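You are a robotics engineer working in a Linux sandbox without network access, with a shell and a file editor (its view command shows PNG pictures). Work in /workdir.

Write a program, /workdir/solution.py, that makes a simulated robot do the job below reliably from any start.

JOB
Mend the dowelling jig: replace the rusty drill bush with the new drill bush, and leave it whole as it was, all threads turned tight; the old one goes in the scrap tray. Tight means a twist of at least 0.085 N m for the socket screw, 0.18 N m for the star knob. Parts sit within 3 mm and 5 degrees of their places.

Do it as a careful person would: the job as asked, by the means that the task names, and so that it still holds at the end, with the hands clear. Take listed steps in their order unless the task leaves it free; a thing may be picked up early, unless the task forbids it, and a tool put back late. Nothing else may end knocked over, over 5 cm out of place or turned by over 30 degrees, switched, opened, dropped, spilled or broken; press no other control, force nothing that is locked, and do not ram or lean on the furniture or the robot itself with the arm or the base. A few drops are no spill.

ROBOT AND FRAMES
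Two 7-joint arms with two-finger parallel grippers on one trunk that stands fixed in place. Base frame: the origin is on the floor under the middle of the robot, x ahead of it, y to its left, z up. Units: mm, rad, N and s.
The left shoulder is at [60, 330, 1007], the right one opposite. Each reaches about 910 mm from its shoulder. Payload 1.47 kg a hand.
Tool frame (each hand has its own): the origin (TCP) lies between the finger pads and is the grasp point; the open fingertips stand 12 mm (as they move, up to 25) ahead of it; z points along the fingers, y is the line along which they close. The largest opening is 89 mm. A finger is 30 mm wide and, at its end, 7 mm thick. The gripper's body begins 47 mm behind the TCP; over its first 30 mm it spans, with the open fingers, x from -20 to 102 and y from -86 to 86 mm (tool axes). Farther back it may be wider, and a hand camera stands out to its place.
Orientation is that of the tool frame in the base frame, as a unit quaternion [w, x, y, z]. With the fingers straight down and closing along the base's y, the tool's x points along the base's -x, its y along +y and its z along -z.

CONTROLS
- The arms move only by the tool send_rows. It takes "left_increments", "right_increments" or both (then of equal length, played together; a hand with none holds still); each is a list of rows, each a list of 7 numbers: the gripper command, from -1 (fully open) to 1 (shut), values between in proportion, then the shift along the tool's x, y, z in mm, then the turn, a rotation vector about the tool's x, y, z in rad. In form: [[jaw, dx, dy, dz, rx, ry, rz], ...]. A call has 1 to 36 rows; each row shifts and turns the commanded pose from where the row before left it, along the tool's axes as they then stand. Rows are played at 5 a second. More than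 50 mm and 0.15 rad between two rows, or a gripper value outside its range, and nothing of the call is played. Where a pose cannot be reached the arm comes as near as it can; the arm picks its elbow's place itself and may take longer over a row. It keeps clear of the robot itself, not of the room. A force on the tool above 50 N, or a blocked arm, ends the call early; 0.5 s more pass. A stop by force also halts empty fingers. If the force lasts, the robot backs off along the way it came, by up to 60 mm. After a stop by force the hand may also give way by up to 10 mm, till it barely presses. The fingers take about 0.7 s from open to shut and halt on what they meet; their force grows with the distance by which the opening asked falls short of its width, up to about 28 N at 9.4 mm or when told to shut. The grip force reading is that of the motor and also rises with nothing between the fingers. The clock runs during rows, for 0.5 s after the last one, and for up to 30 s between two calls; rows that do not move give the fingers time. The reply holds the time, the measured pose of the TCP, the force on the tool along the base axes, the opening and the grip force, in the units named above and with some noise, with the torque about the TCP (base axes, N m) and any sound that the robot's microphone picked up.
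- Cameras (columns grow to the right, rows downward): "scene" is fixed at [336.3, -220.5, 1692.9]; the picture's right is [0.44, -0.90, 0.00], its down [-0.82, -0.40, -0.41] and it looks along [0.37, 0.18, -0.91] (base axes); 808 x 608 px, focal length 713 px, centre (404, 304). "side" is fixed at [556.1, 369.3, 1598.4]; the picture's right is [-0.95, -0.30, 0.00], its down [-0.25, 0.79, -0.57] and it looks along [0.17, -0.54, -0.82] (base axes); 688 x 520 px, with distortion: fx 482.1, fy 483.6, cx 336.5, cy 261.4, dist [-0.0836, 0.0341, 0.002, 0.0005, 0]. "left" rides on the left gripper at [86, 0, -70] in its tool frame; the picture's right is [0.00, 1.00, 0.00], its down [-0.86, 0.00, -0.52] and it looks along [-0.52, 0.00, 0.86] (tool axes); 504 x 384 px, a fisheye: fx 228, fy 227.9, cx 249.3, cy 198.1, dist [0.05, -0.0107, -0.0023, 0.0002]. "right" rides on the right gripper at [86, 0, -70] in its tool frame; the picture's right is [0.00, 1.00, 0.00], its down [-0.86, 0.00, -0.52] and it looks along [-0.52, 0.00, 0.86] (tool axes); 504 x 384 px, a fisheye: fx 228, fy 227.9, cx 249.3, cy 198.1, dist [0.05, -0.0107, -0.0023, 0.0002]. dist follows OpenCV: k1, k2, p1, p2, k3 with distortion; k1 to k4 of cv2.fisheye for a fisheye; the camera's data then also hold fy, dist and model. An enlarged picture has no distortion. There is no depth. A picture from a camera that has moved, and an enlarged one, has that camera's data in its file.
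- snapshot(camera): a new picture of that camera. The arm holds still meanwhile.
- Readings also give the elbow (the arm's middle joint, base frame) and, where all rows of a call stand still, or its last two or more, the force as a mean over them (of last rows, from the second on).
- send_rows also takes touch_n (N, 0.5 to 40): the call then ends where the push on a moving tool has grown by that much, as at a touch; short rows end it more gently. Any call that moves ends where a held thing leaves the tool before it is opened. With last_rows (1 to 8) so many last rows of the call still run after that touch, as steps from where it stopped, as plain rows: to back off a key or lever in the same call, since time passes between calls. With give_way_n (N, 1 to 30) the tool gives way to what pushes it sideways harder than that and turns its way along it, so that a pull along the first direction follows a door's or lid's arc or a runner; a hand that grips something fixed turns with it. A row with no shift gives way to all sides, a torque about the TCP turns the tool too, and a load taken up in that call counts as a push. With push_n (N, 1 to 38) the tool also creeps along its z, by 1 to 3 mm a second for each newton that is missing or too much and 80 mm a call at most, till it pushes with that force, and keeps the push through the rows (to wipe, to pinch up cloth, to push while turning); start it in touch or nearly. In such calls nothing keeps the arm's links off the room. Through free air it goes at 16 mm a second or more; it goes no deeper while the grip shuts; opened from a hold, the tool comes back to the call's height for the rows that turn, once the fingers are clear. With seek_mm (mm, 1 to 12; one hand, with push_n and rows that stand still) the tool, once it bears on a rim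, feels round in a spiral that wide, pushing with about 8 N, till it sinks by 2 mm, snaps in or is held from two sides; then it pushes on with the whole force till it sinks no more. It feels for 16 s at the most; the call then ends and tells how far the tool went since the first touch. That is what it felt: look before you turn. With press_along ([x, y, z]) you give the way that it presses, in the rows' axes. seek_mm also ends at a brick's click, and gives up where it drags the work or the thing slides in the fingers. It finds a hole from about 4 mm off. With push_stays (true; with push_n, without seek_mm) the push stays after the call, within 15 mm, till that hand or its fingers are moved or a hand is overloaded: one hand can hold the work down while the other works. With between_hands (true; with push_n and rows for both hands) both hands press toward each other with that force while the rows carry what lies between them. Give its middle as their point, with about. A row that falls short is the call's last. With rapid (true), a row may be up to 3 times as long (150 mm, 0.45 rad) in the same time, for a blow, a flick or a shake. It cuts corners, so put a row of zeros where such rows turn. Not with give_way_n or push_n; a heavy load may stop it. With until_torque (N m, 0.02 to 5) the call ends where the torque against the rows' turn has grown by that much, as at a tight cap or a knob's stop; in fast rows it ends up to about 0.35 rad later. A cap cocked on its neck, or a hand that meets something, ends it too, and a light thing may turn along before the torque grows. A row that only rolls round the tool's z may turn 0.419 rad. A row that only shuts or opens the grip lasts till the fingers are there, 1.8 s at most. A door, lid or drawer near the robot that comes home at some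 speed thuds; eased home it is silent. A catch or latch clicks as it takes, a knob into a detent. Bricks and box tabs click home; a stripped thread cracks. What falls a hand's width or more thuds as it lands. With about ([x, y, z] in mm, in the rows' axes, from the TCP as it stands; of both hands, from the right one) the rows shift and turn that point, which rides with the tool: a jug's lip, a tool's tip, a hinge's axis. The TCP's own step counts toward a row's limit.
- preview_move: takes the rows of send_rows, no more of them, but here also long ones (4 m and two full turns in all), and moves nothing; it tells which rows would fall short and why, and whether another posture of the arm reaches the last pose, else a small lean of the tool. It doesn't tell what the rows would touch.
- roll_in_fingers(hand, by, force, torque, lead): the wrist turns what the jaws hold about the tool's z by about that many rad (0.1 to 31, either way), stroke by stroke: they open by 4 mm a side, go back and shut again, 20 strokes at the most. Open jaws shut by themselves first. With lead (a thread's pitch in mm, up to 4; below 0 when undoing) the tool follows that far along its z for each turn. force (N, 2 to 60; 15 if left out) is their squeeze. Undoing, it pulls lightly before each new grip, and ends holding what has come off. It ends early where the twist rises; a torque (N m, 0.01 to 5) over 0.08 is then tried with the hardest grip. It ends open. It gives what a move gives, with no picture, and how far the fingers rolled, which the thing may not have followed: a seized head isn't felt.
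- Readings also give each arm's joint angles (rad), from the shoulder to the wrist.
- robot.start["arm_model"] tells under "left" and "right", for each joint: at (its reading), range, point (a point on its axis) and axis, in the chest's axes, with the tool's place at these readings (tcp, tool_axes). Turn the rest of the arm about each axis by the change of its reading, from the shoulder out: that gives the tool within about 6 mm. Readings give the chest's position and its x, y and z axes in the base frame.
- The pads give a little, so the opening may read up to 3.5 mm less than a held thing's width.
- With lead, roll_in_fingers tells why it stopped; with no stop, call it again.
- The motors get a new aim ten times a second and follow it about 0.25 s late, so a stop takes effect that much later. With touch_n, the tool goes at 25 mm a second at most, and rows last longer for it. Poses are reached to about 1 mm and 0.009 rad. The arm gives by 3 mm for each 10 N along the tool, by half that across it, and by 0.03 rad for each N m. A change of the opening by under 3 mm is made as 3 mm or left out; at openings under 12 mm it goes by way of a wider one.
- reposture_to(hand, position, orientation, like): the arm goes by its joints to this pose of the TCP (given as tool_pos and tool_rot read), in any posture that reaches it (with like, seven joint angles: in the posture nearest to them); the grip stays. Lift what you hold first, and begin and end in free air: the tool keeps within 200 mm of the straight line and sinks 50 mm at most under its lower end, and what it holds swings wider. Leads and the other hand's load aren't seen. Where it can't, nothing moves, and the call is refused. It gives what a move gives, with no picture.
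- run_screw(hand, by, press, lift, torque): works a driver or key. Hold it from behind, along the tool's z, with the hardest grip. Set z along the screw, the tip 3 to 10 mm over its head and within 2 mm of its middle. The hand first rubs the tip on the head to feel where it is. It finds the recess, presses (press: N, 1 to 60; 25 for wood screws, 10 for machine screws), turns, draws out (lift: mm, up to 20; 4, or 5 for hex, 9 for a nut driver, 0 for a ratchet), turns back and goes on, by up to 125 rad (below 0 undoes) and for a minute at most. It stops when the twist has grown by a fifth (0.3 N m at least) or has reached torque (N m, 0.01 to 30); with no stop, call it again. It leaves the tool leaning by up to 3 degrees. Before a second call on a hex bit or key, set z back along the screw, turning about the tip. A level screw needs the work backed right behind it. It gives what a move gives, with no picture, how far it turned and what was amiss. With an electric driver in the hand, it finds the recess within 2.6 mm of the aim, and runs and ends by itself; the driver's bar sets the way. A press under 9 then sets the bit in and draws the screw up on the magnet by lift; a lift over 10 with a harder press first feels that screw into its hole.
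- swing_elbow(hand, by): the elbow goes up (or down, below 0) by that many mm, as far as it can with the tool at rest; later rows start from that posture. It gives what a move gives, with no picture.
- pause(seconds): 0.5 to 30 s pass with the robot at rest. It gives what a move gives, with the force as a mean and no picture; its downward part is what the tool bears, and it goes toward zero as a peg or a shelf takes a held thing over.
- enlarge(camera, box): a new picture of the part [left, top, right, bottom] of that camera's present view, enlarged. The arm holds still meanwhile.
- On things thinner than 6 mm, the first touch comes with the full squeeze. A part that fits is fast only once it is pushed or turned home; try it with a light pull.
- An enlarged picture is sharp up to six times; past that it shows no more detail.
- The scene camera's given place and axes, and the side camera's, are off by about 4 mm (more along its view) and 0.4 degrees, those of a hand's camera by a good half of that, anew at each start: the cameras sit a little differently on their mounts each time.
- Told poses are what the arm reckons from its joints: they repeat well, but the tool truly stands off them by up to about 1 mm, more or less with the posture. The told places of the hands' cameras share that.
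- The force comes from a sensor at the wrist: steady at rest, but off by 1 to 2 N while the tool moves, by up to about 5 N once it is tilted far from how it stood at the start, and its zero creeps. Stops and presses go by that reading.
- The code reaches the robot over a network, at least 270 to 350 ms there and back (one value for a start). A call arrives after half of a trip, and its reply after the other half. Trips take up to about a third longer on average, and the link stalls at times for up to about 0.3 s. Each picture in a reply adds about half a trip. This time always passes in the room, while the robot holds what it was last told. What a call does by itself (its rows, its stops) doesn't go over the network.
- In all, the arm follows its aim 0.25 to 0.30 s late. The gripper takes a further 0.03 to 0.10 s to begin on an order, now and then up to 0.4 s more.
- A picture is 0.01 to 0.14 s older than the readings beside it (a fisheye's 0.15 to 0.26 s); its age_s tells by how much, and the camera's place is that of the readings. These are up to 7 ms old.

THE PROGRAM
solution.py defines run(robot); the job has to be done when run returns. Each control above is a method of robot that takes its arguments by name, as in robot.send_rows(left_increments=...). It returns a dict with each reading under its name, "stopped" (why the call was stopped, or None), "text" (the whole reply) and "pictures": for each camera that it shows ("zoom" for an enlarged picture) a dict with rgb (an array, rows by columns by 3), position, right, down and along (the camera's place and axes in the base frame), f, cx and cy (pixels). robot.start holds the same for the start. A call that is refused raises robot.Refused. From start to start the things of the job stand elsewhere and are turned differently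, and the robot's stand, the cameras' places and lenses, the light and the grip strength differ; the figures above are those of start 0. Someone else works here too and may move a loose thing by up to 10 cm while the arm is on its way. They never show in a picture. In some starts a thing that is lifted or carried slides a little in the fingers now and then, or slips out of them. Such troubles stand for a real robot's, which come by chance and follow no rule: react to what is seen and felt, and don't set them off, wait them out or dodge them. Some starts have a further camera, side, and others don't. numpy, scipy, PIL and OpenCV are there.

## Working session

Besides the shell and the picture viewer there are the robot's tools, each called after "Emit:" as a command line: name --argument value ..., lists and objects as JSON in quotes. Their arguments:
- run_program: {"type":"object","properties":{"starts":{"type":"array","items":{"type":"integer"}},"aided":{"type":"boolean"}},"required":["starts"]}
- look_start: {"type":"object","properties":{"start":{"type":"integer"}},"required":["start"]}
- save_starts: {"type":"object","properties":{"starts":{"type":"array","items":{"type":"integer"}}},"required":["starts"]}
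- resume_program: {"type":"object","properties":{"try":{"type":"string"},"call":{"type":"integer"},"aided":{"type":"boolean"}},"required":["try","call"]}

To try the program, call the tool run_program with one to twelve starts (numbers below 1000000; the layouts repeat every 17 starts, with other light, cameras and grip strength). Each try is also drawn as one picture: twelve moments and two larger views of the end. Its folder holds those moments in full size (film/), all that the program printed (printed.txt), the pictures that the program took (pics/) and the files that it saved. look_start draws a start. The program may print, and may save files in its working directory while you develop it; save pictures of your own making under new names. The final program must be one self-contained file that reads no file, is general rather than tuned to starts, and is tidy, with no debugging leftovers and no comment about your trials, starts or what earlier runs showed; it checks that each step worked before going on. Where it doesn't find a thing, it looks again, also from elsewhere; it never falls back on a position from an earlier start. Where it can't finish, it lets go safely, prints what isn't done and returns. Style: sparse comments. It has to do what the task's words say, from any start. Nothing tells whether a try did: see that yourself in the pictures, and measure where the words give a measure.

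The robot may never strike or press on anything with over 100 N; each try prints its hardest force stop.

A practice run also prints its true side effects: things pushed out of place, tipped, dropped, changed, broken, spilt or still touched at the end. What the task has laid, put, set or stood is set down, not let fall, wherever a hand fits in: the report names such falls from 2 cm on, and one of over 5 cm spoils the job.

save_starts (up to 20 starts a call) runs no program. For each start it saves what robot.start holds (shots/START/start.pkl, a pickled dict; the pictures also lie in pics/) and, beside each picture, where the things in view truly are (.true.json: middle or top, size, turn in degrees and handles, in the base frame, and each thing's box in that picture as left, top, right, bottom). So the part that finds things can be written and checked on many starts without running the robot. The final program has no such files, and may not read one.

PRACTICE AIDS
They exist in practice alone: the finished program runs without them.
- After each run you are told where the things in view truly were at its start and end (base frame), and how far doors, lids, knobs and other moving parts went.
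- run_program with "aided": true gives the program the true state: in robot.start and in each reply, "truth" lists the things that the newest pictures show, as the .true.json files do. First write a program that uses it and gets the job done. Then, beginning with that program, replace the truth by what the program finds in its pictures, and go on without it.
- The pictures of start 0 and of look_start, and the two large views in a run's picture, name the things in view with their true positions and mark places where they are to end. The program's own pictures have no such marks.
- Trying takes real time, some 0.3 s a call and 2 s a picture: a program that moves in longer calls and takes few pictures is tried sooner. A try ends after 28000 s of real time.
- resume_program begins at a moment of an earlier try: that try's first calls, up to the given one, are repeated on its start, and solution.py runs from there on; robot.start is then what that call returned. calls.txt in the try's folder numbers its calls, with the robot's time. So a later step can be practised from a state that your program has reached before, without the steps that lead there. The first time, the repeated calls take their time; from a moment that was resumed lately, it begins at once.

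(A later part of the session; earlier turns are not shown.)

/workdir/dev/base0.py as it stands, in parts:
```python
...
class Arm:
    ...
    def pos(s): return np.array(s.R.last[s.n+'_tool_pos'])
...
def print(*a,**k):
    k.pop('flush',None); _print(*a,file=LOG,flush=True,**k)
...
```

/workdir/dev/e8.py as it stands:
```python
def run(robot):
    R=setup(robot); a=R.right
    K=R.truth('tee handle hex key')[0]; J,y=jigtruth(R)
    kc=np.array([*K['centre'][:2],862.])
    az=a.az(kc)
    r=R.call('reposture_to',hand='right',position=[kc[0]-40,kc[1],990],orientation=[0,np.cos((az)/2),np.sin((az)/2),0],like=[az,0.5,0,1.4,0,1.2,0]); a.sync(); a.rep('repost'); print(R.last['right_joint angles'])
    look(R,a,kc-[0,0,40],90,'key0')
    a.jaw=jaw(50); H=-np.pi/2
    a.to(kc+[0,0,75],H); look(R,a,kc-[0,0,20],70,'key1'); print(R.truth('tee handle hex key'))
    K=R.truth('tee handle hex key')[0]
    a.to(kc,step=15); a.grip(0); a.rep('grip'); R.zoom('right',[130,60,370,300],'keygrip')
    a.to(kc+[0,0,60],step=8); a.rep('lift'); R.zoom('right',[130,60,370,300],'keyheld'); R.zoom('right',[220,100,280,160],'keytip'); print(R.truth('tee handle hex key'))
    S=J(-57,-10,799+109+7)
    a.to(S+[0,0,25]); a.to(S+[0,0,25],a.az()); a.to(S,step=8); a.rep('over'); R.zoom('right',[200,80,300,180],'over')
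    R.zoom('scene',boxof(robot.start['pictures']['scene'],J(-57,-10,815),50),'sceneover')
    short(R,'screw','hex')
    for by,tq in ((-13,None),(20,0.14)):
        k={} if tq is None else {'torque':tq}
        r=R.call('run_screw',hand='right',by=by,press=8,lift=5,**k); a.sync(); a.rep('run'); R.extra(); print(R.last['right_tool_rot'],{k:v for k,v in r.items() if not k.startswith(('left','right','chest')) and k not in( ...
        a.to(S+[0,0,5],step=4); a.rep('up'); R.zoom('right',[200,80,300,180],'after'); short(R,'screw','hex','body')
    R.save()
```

View /workdir/m.png

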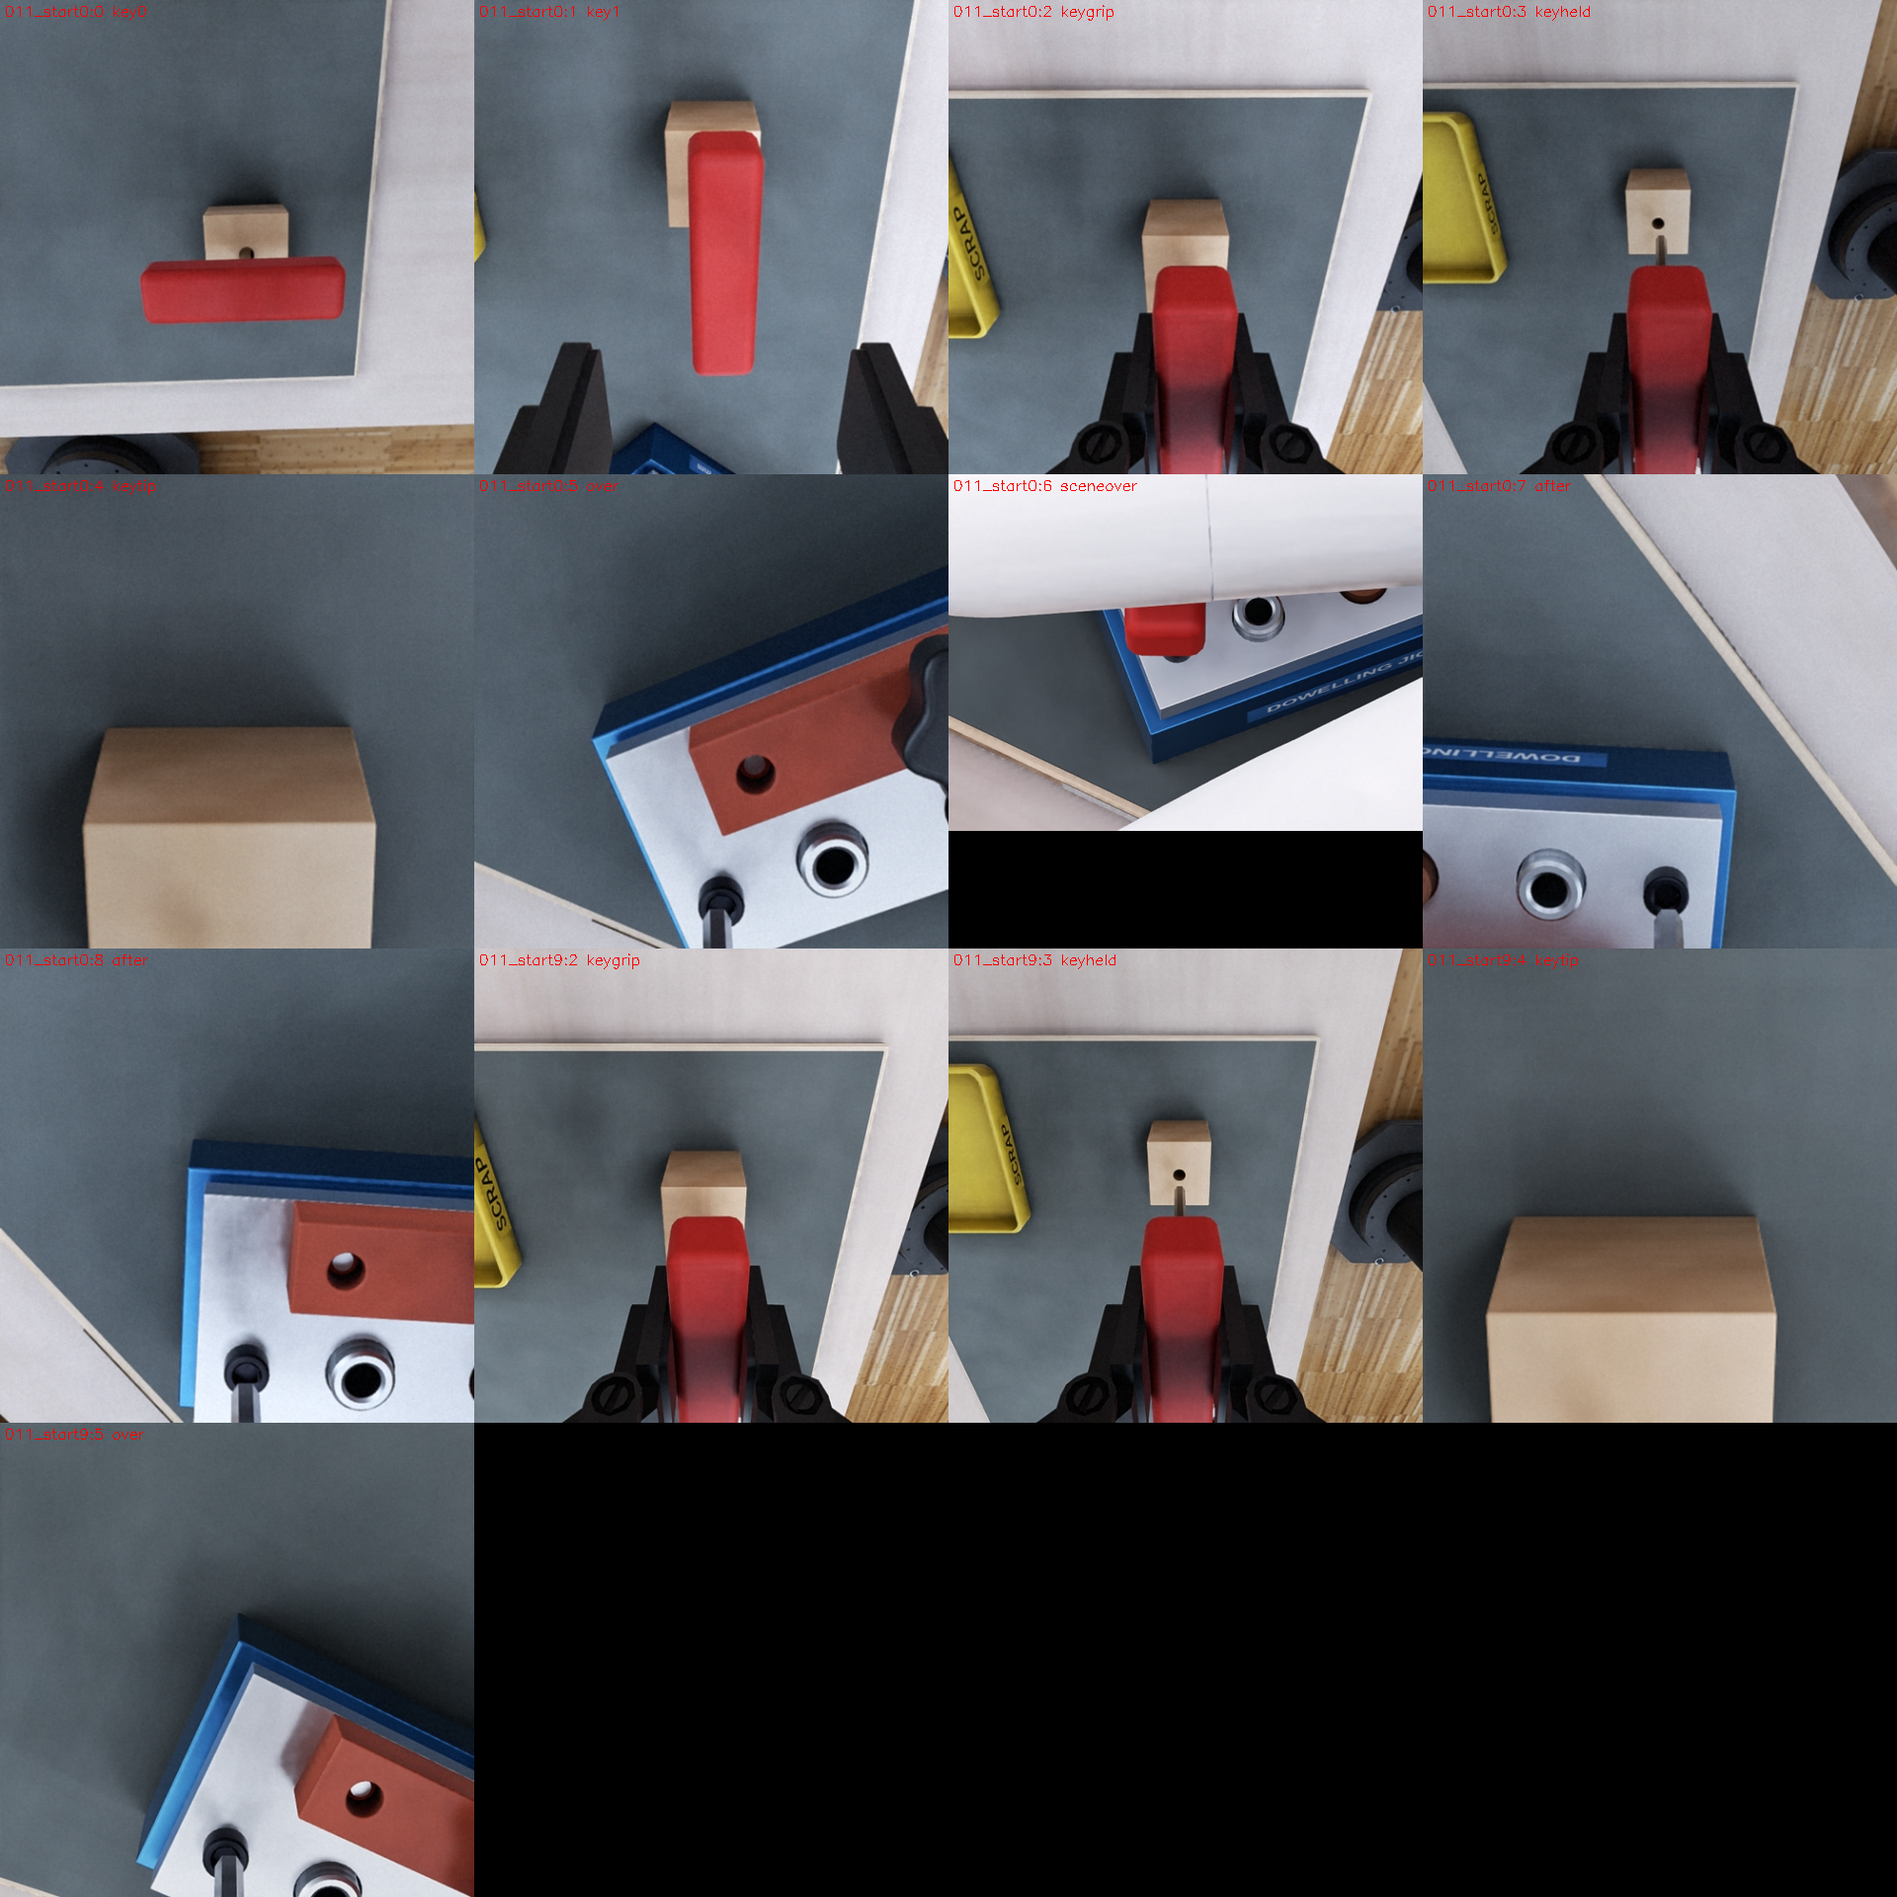

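```bash
mkdir -p /workdir/src; cd /workdir/src; cat > a_geometry.py <<'E'
"""Mend the dowelling jig: swap its rusty drill bush for the new one. Units: mm, rad, N."""
import cv2
import numpy as np
from scipy.spatial import ConvexHull
from scipy.spatial.transform import Rotation

PI = np.pi
UP = np.array([0.0, 0.0, 1.0])


# ---------------------------------------------------------------- geometry

def frame(pos=(0, 0, 0), yaw=0.0, pitch=0.0, roll=0.0):
    cy, sy, cp, sp, cr, sr = (f(a) for a in (yaw, pitch, roll) for f in (np.cos, np.sin))
    return np.array([[cy * cp, cy * sp * sr - sy * cr, cy * sp * cr + sy * sr, pos[0]],
                     [sy * cp, sy * sp * sr + cy * cr, sy * sp * cr - cy * sr, pos[1]],
                     [-sp, cp * sr, cp * cr, pos[2]], [0, 0, 0, 1]])


def axes(x, y, z, pos):
    T = np.eye(4)
    T[:3] = np.column_stack([x, y, z, pos])
    return T


def twist(shift, turn, about):
    """The motion that turns by a rotation vector about a point and then shifts."""
    T = np.eye(4)
    T[:3, :3] = Rotation.from_rotvec(turn).as_matrix()
    T[:3, 3] = np.add(about, shift) - T[:3, :3] @ about
    return T


def raised(T, height):
    return frame((0, 0, height)) @ T


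def carry(T, X):
    return np.asarray(X, float) @ T[:3, :3].T + T[:3, 3]


def rotvec(T):
    return Rotation.from_matrix(T[:3, :3]).as_rotvec()


def yaw_of(T):
    return np.arctan2(T[1, 0], T[0, 0])


def tilt_of(T):
    return np.arccos(np.clip(T[2, 2], -1, 1))


def wrap(angle, period=2 * PI):
    return (angle + period / 2) % period - period / 2


def unit(v):
    return v / (np.linalg.norm(v, axis=-1, keepdims=True) + 1e-12)


def apart(A, B):
    return np.linalg.norm(A[:3, 3] - B[:3, 3])


def grid(*ranges):
    return np.stack(np.meshgrid(*ranges, indexing='ij'), -1).reshape(-1, len(ranges))


def spread(low, high, step):
    return np.linspace(low, high, int(np.ceil((high - low) / step)) + 1)


inv, norm = np.linalg.inv, np.linalg.norm


# ---------------------------------------------------------------- shapes

class Shape:
    """Convex solids, points on their skin, and edge samples (point, tangent, rounding radius)."""

    def __init__(self, step=2.5):
        self.step, self.solids = step, []
        self.edges, self.skin = np.zeros((0, 7)), np.zeros((0, 3))

    def curve(self, points, tangents, radius=0.0):
        rows = np.column_stack([points, unit(tangents), np.full(len(points), radius)])
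        self.edges = np.vstack([self.edges, rows])
        return self

    def line(self, a, b, radius=0.0):
        n = max(2, int(norm(np.subtract(b, a)) / self.step))
        along = np.tile(np.subtract(b, a, dtype=float), (n, 1))
        return self.curve(a + along * (np.arange(n)[:, None] + 0.5) / n, along, radius)

    def ring(self, r, z, at=(0, 0), lobes=0.0, radius=0.0):
        t = np.linspace(0, 2 * PI, 48 if lobes else int(10 + 2 * r), endpoint=False)
        r = r + lobes * np.cos(6 * t)
        points = np.column_stack([at[0] + r * np.cos(t), at[1] + r * np.sin(t), 0 * t + z])
        return self.curve(points, np.roll(points, -1, 0) - np.roll(points, 1, 0), radius)

    def solid(self, corners):
        planes = np.unique(ConvexHull(corners).equations.round(3), axis=0)
        low, high = corners.min(0), corners.max(0)
        points = grid(*(spread(a, b, 2 * self.step) for a, b in zip(low, high)))
        depth = (points @ planes[:, :3].T + planes[:, 3]).max(1)
        self.skin = np.vstack([self.skin, corners, points[abs(depth) < 0.1]])
        self.solids.append((planes, (low + high) / 2, norm(high - low) / 2))
        return self

    def box(self, length, width, z0, z1, at=(0, 0), radius=0.0):
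        low = np.array([at[0] - length / 2, at[1] - width / 2, z0]) + radius
        high = np.array([at[0] + length / 2, at[1] + width / 2, z1]) - radius
        corners = grid(*zip(low, high))
        for i in range(8):
            for bit in (1, 2, 4):
                if not i & bit:
                    self.line(corners[i], corners[i | bit], radius)
        bulge = radius * unit(grid(*[(-1.0, 0.0, 1.0)] * 3))
        return self.solid(np.unique((corners[:, None] + bulge).reshape(-1, 3), axis=0)
                          if not radius else self._outer(corners, bulge))

    @staticmethod
    def _outer(corners, bulge):
        points = (corners[:, None] + bulge).reshape(-1, 3)
        return points[ConvexHull(points).vertices]

    def rod(self, r, z0, z1, at=(0, 0), chamfer=0.0):
        self.ring(r, z0 + chamfer, at).ring(r, z1 - chamfer, at)
        return self.line((*at, z0 + chamfer), (*at, z1 - chamfer), r).core(r, z0, z1, at)

    def core(self, r, z0, z1, at=(0, 0)):
        t, z = grid(np.arange(12) * PI / 6, spread(z0, z1, 2 * self.step)).T
        return self.solid(np.column_stack([at[0] + r * np.cos(t), at[1] + r * np.sin(t), z]))

    def add(self, other, T=np.eye(4), outlined=True):
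        """Take in another shape at a pose; without outline it only hides and blocks."""
        if outlined:
            edges = other.edges
            self.curve(carry(T, edges[:, :3]), edges[:, 3:6] @ T[:3, :3].T, edges[:, 6])
            self.skin = np.vstack([self.skin, carry(T, other.skin)])
        back = inv(T)
        self.solids += [(planes @ back, carry(T, mid), size) for planes, mid, size in other.solids]
        return self

    def hides(self, points, eye):
        hidden, rays = np.zeros(len(points), bool), eye - points
        ways = unit(rays)
        for planes, mid, size in self.solids:
            to_mid = mid - points
            near = (to_mid ** 2).sum(1) - np.maximum((to_mid * ways).sum(1), 0) ** 2 < size ** 2
            near &= ~hidden
            if near.any():
                rate = rays[near] @ planes[:, :3].T + 1e-9
                t = -(points[near] @ planes[:, :3].T + planes[:, 3] + 0.15) / rate
                enter = np.where(rate < 0, t, 0).max(1)
                hidden[near] = np.maximum(enter, 0) < np.where(rate > 0, t, 1).min(1)
        return hidden

    def gap(self, points, most=15.0):
        """Roughly the least distance of the points from the solids; negative inside."""
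        for planes, mid, size in self.solids:
            near = points[norm(points - mid, axis=1) < size + max(most, 0)]
            if len(near):
                most = min(most, (near @ planes[:, :3].T + planes[:, 3]).max(1).min())
        return most

    def outline(self, T, eye, cover=None, most=None):
        """Base-frame points and tangents of the edges that an eye can see."""
        edges = self.edges
        if most and len(edges) > most:
            edges = edges[np.linspace(0, len(edges) - 1, most).astype(int)]
        local = carry(inv(T), eye)
        rounded = edges[:, 6] > 0
        side = unit(np.cross(edges[:, 3:6], local - edges[:, :3])) * edges[:, 6:]
        points = np.vstack([edges[:, :3] + side, (edges[:, :3] - side)[rounded]])
        tangents = np.vstack([edges[:, 3:6], edges[rounded, 3:6]])
        seen = ~self.hides(points, local)
        points, tangents = carry(T, points[seen]), tangents[seen] @ T[:3, :3].T
        seen = np.ones(len(points), bool) if cover is None else ~cover.hides(points, eye)
        return points[seen], tangents[seen]


BUSH_SEATS = [(-32, -10), (0, -10), (32, -10)]
SCREW_SEATS = [(-57, -10), (57, -10)]
STUD, PINS = (0, 17), [(-38, 17), (38, 17)]


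def body_shape():
    shape = Shape().box(144, 56, 0, 30).rod(3, 30, 67, STUD, 0.8)
    for at in BUSH_SEATS:
        shape.ring(7.5, 30, at)
    return shape


def plate_shape():
    shape = Shape().box(136, 52, 0, 10)
    for at in PINS:
        shape.rod(3, 10, 19, at, 0.8)
    for at in BUSH_SEATS:
        shape.ring(7.7, 10, at)
    return shape


def bar_shape():
    shape = Shape().box(100, 18, 0, 16)
    for u, z in grid((-38, 0, 38), (0, 16)):
        shape.ring(3.7, z, (u, 0))
    return shape


def knob_shape():
    shape = Shape().rod(7, 0, 8).core(12.5, 8, 22)
    shape.ring(14.2, 8.5, lobes=1.7).ring(12.7, 20.5, lobes=1.7, radius=1.5)
    return shape


def bush_shape():
    shape = Shape(1.5).rod(7, 0, 20, chamfer=0.5).rod(10, 20, 24).rod(7, 24, 40, chamfer=0.7)
    return shape.ring(4, 39).ring(4, 39.9).ring(4, 0.1)


def screw_shape():
    return Shape(1.5).rod(3, 0, 20).rod(5, 20, 26, chamfer=0.3)


def key_shape():
    return Shape().box(76, 20, 94, 114, radius=4).rod(2.7, 0, 94)


def tip_ahead(width):
    return float(np.interp(width, [0, 14, 20, 30, 40, 52, 70, 89], [24.5, 25, 25, 24.7, 24, 22.4, 18.5, 12]))


def finger_shape(width, grow=0.0):
    shape, tip = Shape(2.0), tip_ahead(width) + grow
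    for side in (-1, 1):
        shape.box(30 + 2 * grow, 7.5 + 2 * grow, tip - 50, tip, (0, side * (width / 2 + 3.75)))
        shape.box(30 + 2 * grow, 16 + 2 * grow, tip - 50, tip - 16, (0, side * (width / 2 + 8)))
    return shape
E
cat > b_vision.py <<'E'


# ---------------------------------------------------------------- seeing

FLAT = np.eye(6)[:, [0, 1, 5]]          # ways to move: shift x, y, z, then turn x, y, z
SHIFT = np.eye(6)[:, [0, 1]]


def pixel_of(picture, point):
    """Where a point shows in a camera's whole, distorted picture."""
    x, y, z = (np.dot(point - picture['position'], picture[k]) for k in ('right', 'down', 'along'))
    r, k = np.hypot(x, y) + 1e-9, picture.get('dist', [0] * 4)
    if picture.get('model') == 'fisheye':
        t = np.arctan2(r, z)
        scale = t * np.polyval([*k[3::-1], 1], t * t) / r
    else:
        z = max(z, 1.0)
        scale = np.polyval([k[1], k[0], 1], min(r / z, 1.0) ** 2) / z
    return np.array([picture['cx'] + picture['f'] * scale * x, picture['cy'] + picture['f'] * scale * y])


def camera_pose(picture):
    T = axes(*(picture[k] for k in ('right', 'down', 'along', 'position')))
    T[:3, :3] = Rotation.from_matrix(T[:3, :3]).as_matrix()
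    return T


class View:
    """An enlarged picture, its camera's pose and what hides parts of it."""

    def __init__(self, picture, pose, cover=None):
        self.rgb, self.pose, self.cover = picture['rgb'], pose, cover
        self.f, self.centre = picture['f'], np.array([picture['cx'], picture['cy']])
        self.size = np.array(self.rgb.shape[1::-1])
        self.tone = np.log(self.rgb.astype(np.float32) + 25)
        self._slopes, self._maps = {}, {}

    @property
    def eye(self):
        return self.pose[:3, 3]

    def project(self, points):
        local = (points - self.eye) @ self.pose[:3, :3]
        depth = np.maximum(local[..., 2:], 1.0)
        return self.centre + self.f * local[..., :2] / depth, depth[..., 0] / self.f

    def inside(self, pixels):
        return ((pixels > 3) & (pixels < self.size - 4)).all(-1)

    def slopes(self, blur):
        blur = 2 ** (round(2 * np.log2(np.clip(blur, 1, 6))) / 2)
        if blur not in self._slopes:
            smooth = cv2.GaussianBlur(self.tone, (0, 0), blur) * blur / 8
            self._slopes[blur] = [cv2.Sobel(smooth, cv2.CV_32F, *d) for d in ((1, 0), (0, 1))]
        return self._slopes[blur]

    def samples(self, shape, T, most=None):
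        """Visible edge points, their pixels and normals, and the mm that a pixel spans there."""
        points, tangents = shape.outline(T, self.eye, self.cover, most)
        pixels, scale = self.project(points)
        way = (self.project(points + 0.1 * tangents)[0] - pixels) * scale[:, None]
        keep = self.inside(pixels) & (norm(way, axis=1) > 0.02)
        return points[keep], pixels[keep], unit(way[keep]) @ [[0, 1], [-1, 0]], scale[keep]

    def offsets(self, shape, T, reach):
        """For each visible edge point: the way (base frame) and distance to the picture's edge."""
        points, pixels, normals, scale = self.samples(shape, T)
        if len(points) < 8:
            return points, points, scale * 0, scale * 0
        steps = np.linspace(-1, 1, 21)
        span = np.maximum(reach / scale, 2.5)
        probe = (pixels[:, None] + (span[:, None] * steps)[..., None] * normals[:, None]).astype(np.float32)
        gx, gy = (cv2.remap(g, probe, None, cv2.INTER_LINEAR) for g in self.slopes(np.median(span) / 7))
        nx, ny = normals.T[:, :, None, None]
        power = norm(gx * nx + gy * ny, axis=2) - norm(gy * nx - gx * ny, axis=2)
        before, mid, after = power[:, :-2], power[:, 1:-1], power[:, 2:]
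        merit = np.sqrt(np.maximum(mid, 0)) * np.exp(-1.2 * steps[1:-1] ** 2) * (mid >= np.maximum(before, after))
        row, best = np.arange(len(points)), merit.argmax(1)
        before, mid, after = before[row, best], mid[row, best], after[row, best]
        fine = np.clip((after - before) / (2 * (2 * mid - before - after) + 1e-9), -0.5, 0.5)
        distance = (steps[best + 1] + 0.1 * fine) * span * scale
        weight = np.clip((mid - 0.012) / 0.05, 0, 1) * (merit[row, best] > 0)
        ways = np.column_stack([normals, -((pixels - self.centre) * normals).sum(1) / self.f])
        return points, ways @ self.pose[:3, :3].T, distance, weight

    def score(self, shape, T):
        """The share of the visible outline that the picture bears out."""
        slack = 0.35 + self.project(T[:3, 3])[1]
        points, _, distance, weight = self.offsets(shape, T, 2 * slack)
        return (np.sqrt(weight) * (abs(distance) < slack)).sum() / max(len(points), 25)

    def edge_maps(self, slack):
        """Edge strength in eight directions, widened by so many pixels."""
        slack = max(1, int(round(slack)))
        if slack not in self._maps:
            gx, gy = self.slopes(slack / 3)
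            maps = []
            for t in np.arange(8) * PI / 8:
                c, s = np.cos(t), np.sin(t)
                power = norm(gx * c + gy * s, axis=2) - 2 * norm(gy * c - gx * s, axis=2)
                power = np.sqrt(np.clip((power - 0.01) / 0.08, 0, 1)).astype(np.float32)
                power = cv2.dilate(power, np.ones((2 * slack - 1,) * 2, np.uint8))
                maps.append(cv2.GaussianBlur(power, (0, 0), slack / 2))
            self._maps[slack] = np.pad(np.stack(maps)[:, 1:-1, 1:-1], ((0, 0), (1, 1), (1, 1)))
        return self._maps[slack]

    def sweep(self, shape, poses, radius, step):
        """Slide each pose over a level square; give (merit, best pose) for each, best first."""
        span = spread(-radius, radius, step)
        shifts, found = grid(span, span, [0.0]), []
        maps = self.edge_maps(0.7 * step / self.project(poses[0][:3, 3])[1])
        for T in poses:
            points, _, normals, _ = self.samples(shape, T, 220)
            if len(points) < 12:
                continue
            bins = np.rint(np.arctan2(normals[:, 1], normals[:, 0]) * 8 / PI).astype(int) % 8
            pixels = np.clip(np.rint(self.project(points + shifts[:, None])[0]), 0, self.size - 1).astype(int)
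            merit = maps[bins, pixels[..., 1], pixels[..., 0]].sum(1) / max(len(points), 25)
            found.append((merit.max(), frame(shifts[merit.argmax()]) @ T))
        return sorted(found, key=lambda f: -f[0])

    def colour_share(self, shape, T, test):
        """The share of the shape's visible area that passes a colour test."""
        points = carry(T, shape.skin + 0.15 * (shape.skin.mean(0) - shape.skin))
        pixels = self.project(points)[0]
        keep = self.inside(pixels)
        if self.cover is not None:
            keep &= ~self.cover.hides(points, self.eye)
        if keep.sum() < 5:
            return 0.0
        u, v = pixels[keep].astype(int).T
        return test(*self.rgb[v, u].T.astype(float)).mean()


def robust(distance, weight, reach):
    return np.sqrt(weight) * np.clip(1 - (distance / reach) ** 2, 0, 1)


def fit(views, shape, T, ways=FLAT, reach=2.5, about=None, stiffness=0.3):
    """Move a shape in the given ways until its outline lies on the pictures' edges."""
    for span in np.geomspace(reach, 0.6, 6):
        centre = T[:3, 3] if about is None else carry(T, about)
        A, b = [np.diag([1, 1, 1, 20, 20, 20]) * stiffness], [np.zeros(6)]
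        for view in views:
            points, normals, distance, weight = view.offsets(shape, T, span)
            w = robust(distance, weight, max(span, 2.5 * view.project(centre)[1]))
            A.append(np.hstack([normals, np.cross(points - centre, normals)]) * w[:, None])
            b.append(distance * w)
        step = ways @ np.linalg.lstsq(np.vstack(A) @ ways, np.concatenate(b), rcond=None)[0]
        T = twist(step[:3], step[3:], centre) @ T
    return T


def calibrate(views, tools, shape, T):
    """Fit a still shape and the hand camera's seat together; gives the pose and the seat's correction."""
    mend, total = np.eye(4), np.zeros(6)
    told = [inv(tool) @ view.pose for view, tool in zip(views, tools)]
    lens = told[0][:3, 3]
    prior = np.diag([1, 1, 1, 400, 400, 400]) * 0.8
    for span in np.geomspace(3.5, 0.6, 9):
        A, b = [np.hstack([np.zeros((6, 3)), prior])], [-prior @ total]
        for view, tool in zip(views, tools):
            points, normals, distance, weight = view.offsets(shape, T, span)
            w, R = robust(distance, weight, max(span, 1.0)), tool[:3, :3]
            thing = np.hstack([normals, np.cross(points - T[:3, 3], normals)]) @ FLAT
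            camera = np.hstack([normals @ R, np.cross(points - view.eye, normals) @ R])
            A.append(np.hstack([thing, -camera]) * w[:, None])
            b.append(distance * w)
        step = np.linalg.lstsq(np.vstack(A), np.concatenate(b), rcond=None)[0]
        T = twist([*step[:2], 0], step[2] * UP, T[:3, 3]) @ T
        total += step[3:]
        mend = twist(total[:3], total[3:], lens)
        for view, tool, seat in zip(views, tools, told):
            view.pose = tool @ mend @ seat
    return T, mend
E
cd ..; cat > vt.py <<'E'
import pickle,sys,time,glob
exec(open('src/a_geometry.py').read()+open('src/b_vision.py').read())
np.set_printoptions(precision=2,suppress=True,linewidth=200)
def toolof(p):
    r=p['read']; n=p['cam']; w,x,y,z=r[n+'_tool_rot']; T=np.eye(4); T[:3,:3]=Rotation.from_quat([x,y,z,w]).as_matrix(); T[:3,3]=r[n+'_tool_pos']; return T
def mkview(p,mend=np.eye(4)):
    C=camera_pose(p); cover=None
    if p['cam'] in('left','right'):
        t=toolof(p); C=t@mend@inv(t)@C; cover=Shape().add(finger_shape(p['read'][p['cam']+'_gripper_width'],1.0),t)
    return View(p,C,cover)
def draw(v,items,k=2):
    im=cv2.resize(np.ascontiguousarray(v.rgb[...,::-1]),None,fx=k,fy=k,interpolation=cv2.INTER_CUBIC)
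    for sh,T in items:
        for u in v.samples(sh,T)[1]: cv2.circle(im,tuple(np.rint((u+.5)*k*8-4).astype(int)),10,(0,255,0),-1,cv2.LINE_AA,3)
    return im
def tile(ims,cols,name='m.png'):
    h=max(i.shape[0] for i in ims); w=max(i.shape[1] for i in ims)
    ims=[np.pad(i,((0,h-i.shape[0]),(0,w-i.shape[1]),(0,0))) for i in ims]
    while len(ims)%cols: ims.append(np.zeros_like(ims[0]))
    cv2.imwrite(name,np.vstack([np.hstack(ims[i:i+cols]) for i in range(0,len(ims),cols)]))
def jig(knob=True,bar=True,plate=True):
    s=Shape().add(body_shape())
    for at in BUSH_SEATS: s.add(bush_shape(),frame((*at,10)))
    if plate:
        s.add(plate_shape(),frame((0,0,34)))
        for at in SCREW_SEATS: s.add(screw_shape(),frame((*at,24)))
    if bar: s.add(bar_shape(),frame((*STUD,44)))
    if knob: s.add(knob_shape(),frame((*STUD,60)))
    return s
def tr(p,name): return [t for t in p.get('truth',p['read'].get('truth',[])) if t['name']==name]
E
cat > t1.py <<'E'
exec(open('vt.py').read())
J=jig()
for s in range(1,13):
    S=[p for p in pickle.load(open(f'runs/007_start{s}/shots.pkl','rb')) if p['tag']=='jig']
    if len(S)<3: continue
    b=tr(S[0],'dowelling jig body')[0]; T0=frame((*b['centre'][:2],749),np.radians(b['yaw']))
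    V=[mkview(p) for p in S]; tools=[toolof(p) for p in S]; t0=time.time()
    one=[v.sweep(J,[frame((5,-4,0))@T0@frame(yaw=a) for a in np.radians([-4,-2,0,2,4])],12,1.5)[0] for v in V]
    one=[fit([v],J,o[1]) for v,o in zip(V,one)]
    Tm=one[0].copy(); Tm[:3,3]=np.mean([o[:3,3] for o in one],0)
    T,mend=calibrate(V,tools,J,Tm)
    two=[fit([v],J,T,np.eye(6)[:,[0,1,2,5]]) for v in V]
    print(s,'err',T[:2,3]-T0[:2,3],'%.2f'%np.degrees(wrap(yaw_of(T)-yaw_of(T0))),'raw',np.array([norm(o[:2,3]-T[:2,3]) for o in one]),'cal',np.array([apart(o,T) for o in two]),'seat',(inv(tools[0])@V[0].pose)[:3,3],np.degrees(rotvec(mend)),'score',np.array([v.score(J,T) for v in V]),'%.1fs'%(time.time()-t0))
    if s==3: tile([draw(v,[(J,T)]) for v in V[:2]],2)
E
python3 t1.py
```

```text
1 err [1.29 1.35] -0.56 raw [5.4  3.6  6.38] cal [2.79 0.96 1.81] seat [ 85.56   1.34 -69.66] [ 0.16  0.09 -0.02] score [0.16 0.53 0.31] 1.8s
2 err [0.77 0.71] -0.00 raw [1.01 1.02 1.  ] cal [0.35 0.17 0.24] seat [ 83.65  -1.05 -70.32] [0.07 0.28 0.02] score [0.91 0.89 0.88] 1.7s
3 err [1.2  0.55] -0.18 raw [1.43 1.18 1.7 ] cal [0.24 0.47 0.27] seat [ 84.15   1.99 -70.53] [-0.12  0.2   0.01] score [0.93 0.88 0.91] 1.7s
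4 err [0.09 0.82] -0.41 raw [2.01 2.07 2.04] cal [0.13 0.15 0.03] seat [ 85.89  -0.45 -71.47] [0.04 0.03 0.04] score [0.93 0.88 0.91] 1.5s
5 err [1.96 1.42] -0.16 raw [1.94 1.64 1.77] cal [0.16 0.29 0.17] seat [ 83.71   0.03 -71.68] [0.14 0.03 0.04] score [0.92 0.84 0.91] 1.7s
6 err [-0.38  2.47] -0.62 raw [1.9  3.42 1.94] cal [0.25 0.21 0.3 ] seat [ 86.4    1.46 -74.62] [-0.13  0.02  0.01] score [0.92 0.9  0.9 ] 1.7s
7 err [-1.64  0.17] 0.18 raw [1.12 0.93 1.24] cal [0.1  0.14 0.2 ] seat [ 86.85   0.06 -72.13] [ 0.01  0.12 -0.03] score [0.91 0.86 0.92] 1.5s
8 err [ 0.47 -0.51] 0.01 raw [2.83 2.77 2.75] cal [0.23 0.17 0.13] seat [ 85.5   -1.49 -70.1 ] [0.14 0.12 0.05] score [0.93 0.89 0.9 ] 1.6s
9 err [-1.   -1.18] -0.51 raw [0.62 0.8  0.42] cal [0.02 0.19 0.19] seat [ 85.78  -0.95 -70.1 ] [-0.    0.11 -0.01] score [0.93 0.93 0.93] 1.5s
10 err [ 1.03 -0.7 ] 0.51 raw [0.77 1.44 0.99] cal [0.08 0.37 0.38] seat [ 86.44  -0.83 -72.76] [ 0.   -0.   -0.06] score [0.91 0.87 0.9 ] 1.5s
11 err [-2.13  0.15] -0.01 raw [1.75 1.9  1.9 ] cal [0.1  0.13 0.07] seat [ 87.57   1.02 -70.95] [ 0.01  0.02 -0.06] score [0.94 0.9  0.91] 1.7s
12 err [-0.6  -0.79] -0.09 raw [1.99 1.61 2.01] cal [0.34 0.17 0.08] seat [ 86.02   0.13 -73.12] [-0.06 -0.01 -0.02] score [0.91 0.9  0.9 ] 1.7s
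```

View /workdir/m.png

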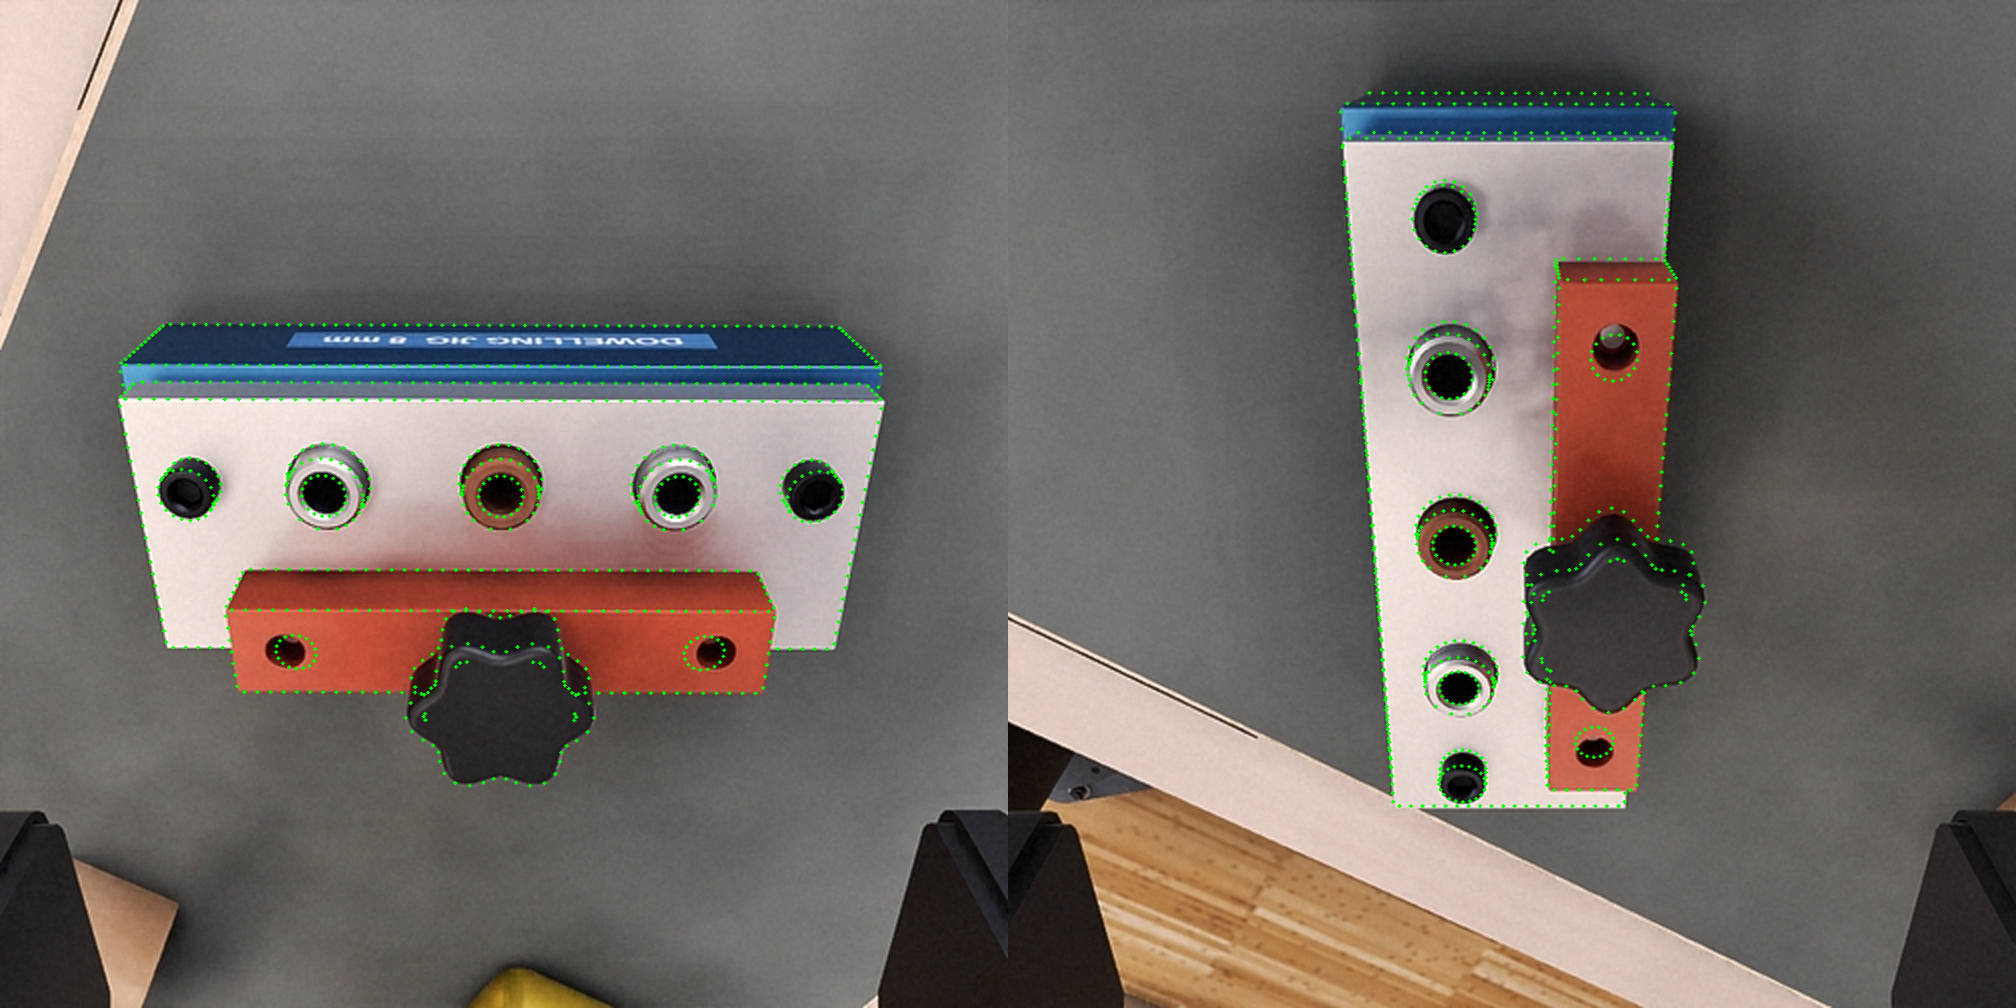

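```bash
cd /workdir; sed -i 's/(-38, 17), (38, 17)/(-40, 17), (40, 17)/; s/(-38, 0, 38)/(-40, 0, 40)/' src/a_geometry.py; cat > t2.py <<'E'
exec(open('vt.py').read())
ims=[]
S=[p for p in pickle.load(open(f'runs/007_start1/shots.pkl','rb')) if p['tag']=='jig']
J=jig()
for p in S[:2]:
    b=tr(p,'dowelling jig body')[0]; T0=frame((*b['centre'][:2],749),np.radians(b['yaw'])); v=mkview(p); print(b,p['read']['right_tool_pos'],p['read']['stopped'],p['read']['right_joint angles'])
    ims.append(draw(v,[(J,T0)],1))
def fing(p,k=2):
    v=mkview(p); v.cover=None; return draw(v,[(finger_shape(p['read'][p['cam']+'_gripper_width']),toolof(p))],k)
S=pickle.load(open(f'runs/009_start0/shots.pkl','rb'))
ims=[np.vstack(ims)]+[fing(S[i]) for i in (1,3,4)]
S=pickle.load(open(f'runs/010_start0/shots.pkl','rb')); ims+=[fing(S[5])]
S=pickle.load(open(f'runs/003_start0/shots.pkl','rb')); ims+=[fing(S[7])]
tile(ims,3)
E
python3 t2.py
```

```text
{'name': 'dowelling jig body', 'centre': [619.0, -166.0, 782.0], 'size': [144.0, 56.0, 67.0], 'yaw': -105.0, 'tilt': 0, 'foot_top_z': [749.0, 816.0]} [618.8, -165.7, 899.9] None [2.684, -0.651, -2.182, 1.63, -0.574, 1.168, -2.238]
{'name': 'dowelling jig body', 'centre': [619.0, -166.0, 782.0], 'size': [144.0, 56.0, 67.0], 'yaw': -105.0, 'tilt': 0, 'foot_top_z': [749.0, 816.0]} [619.7, -166.0, 899.7] None [2.789, -0.581, -2.337, 1.632, -0.452, 1.127, -0.74]
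```

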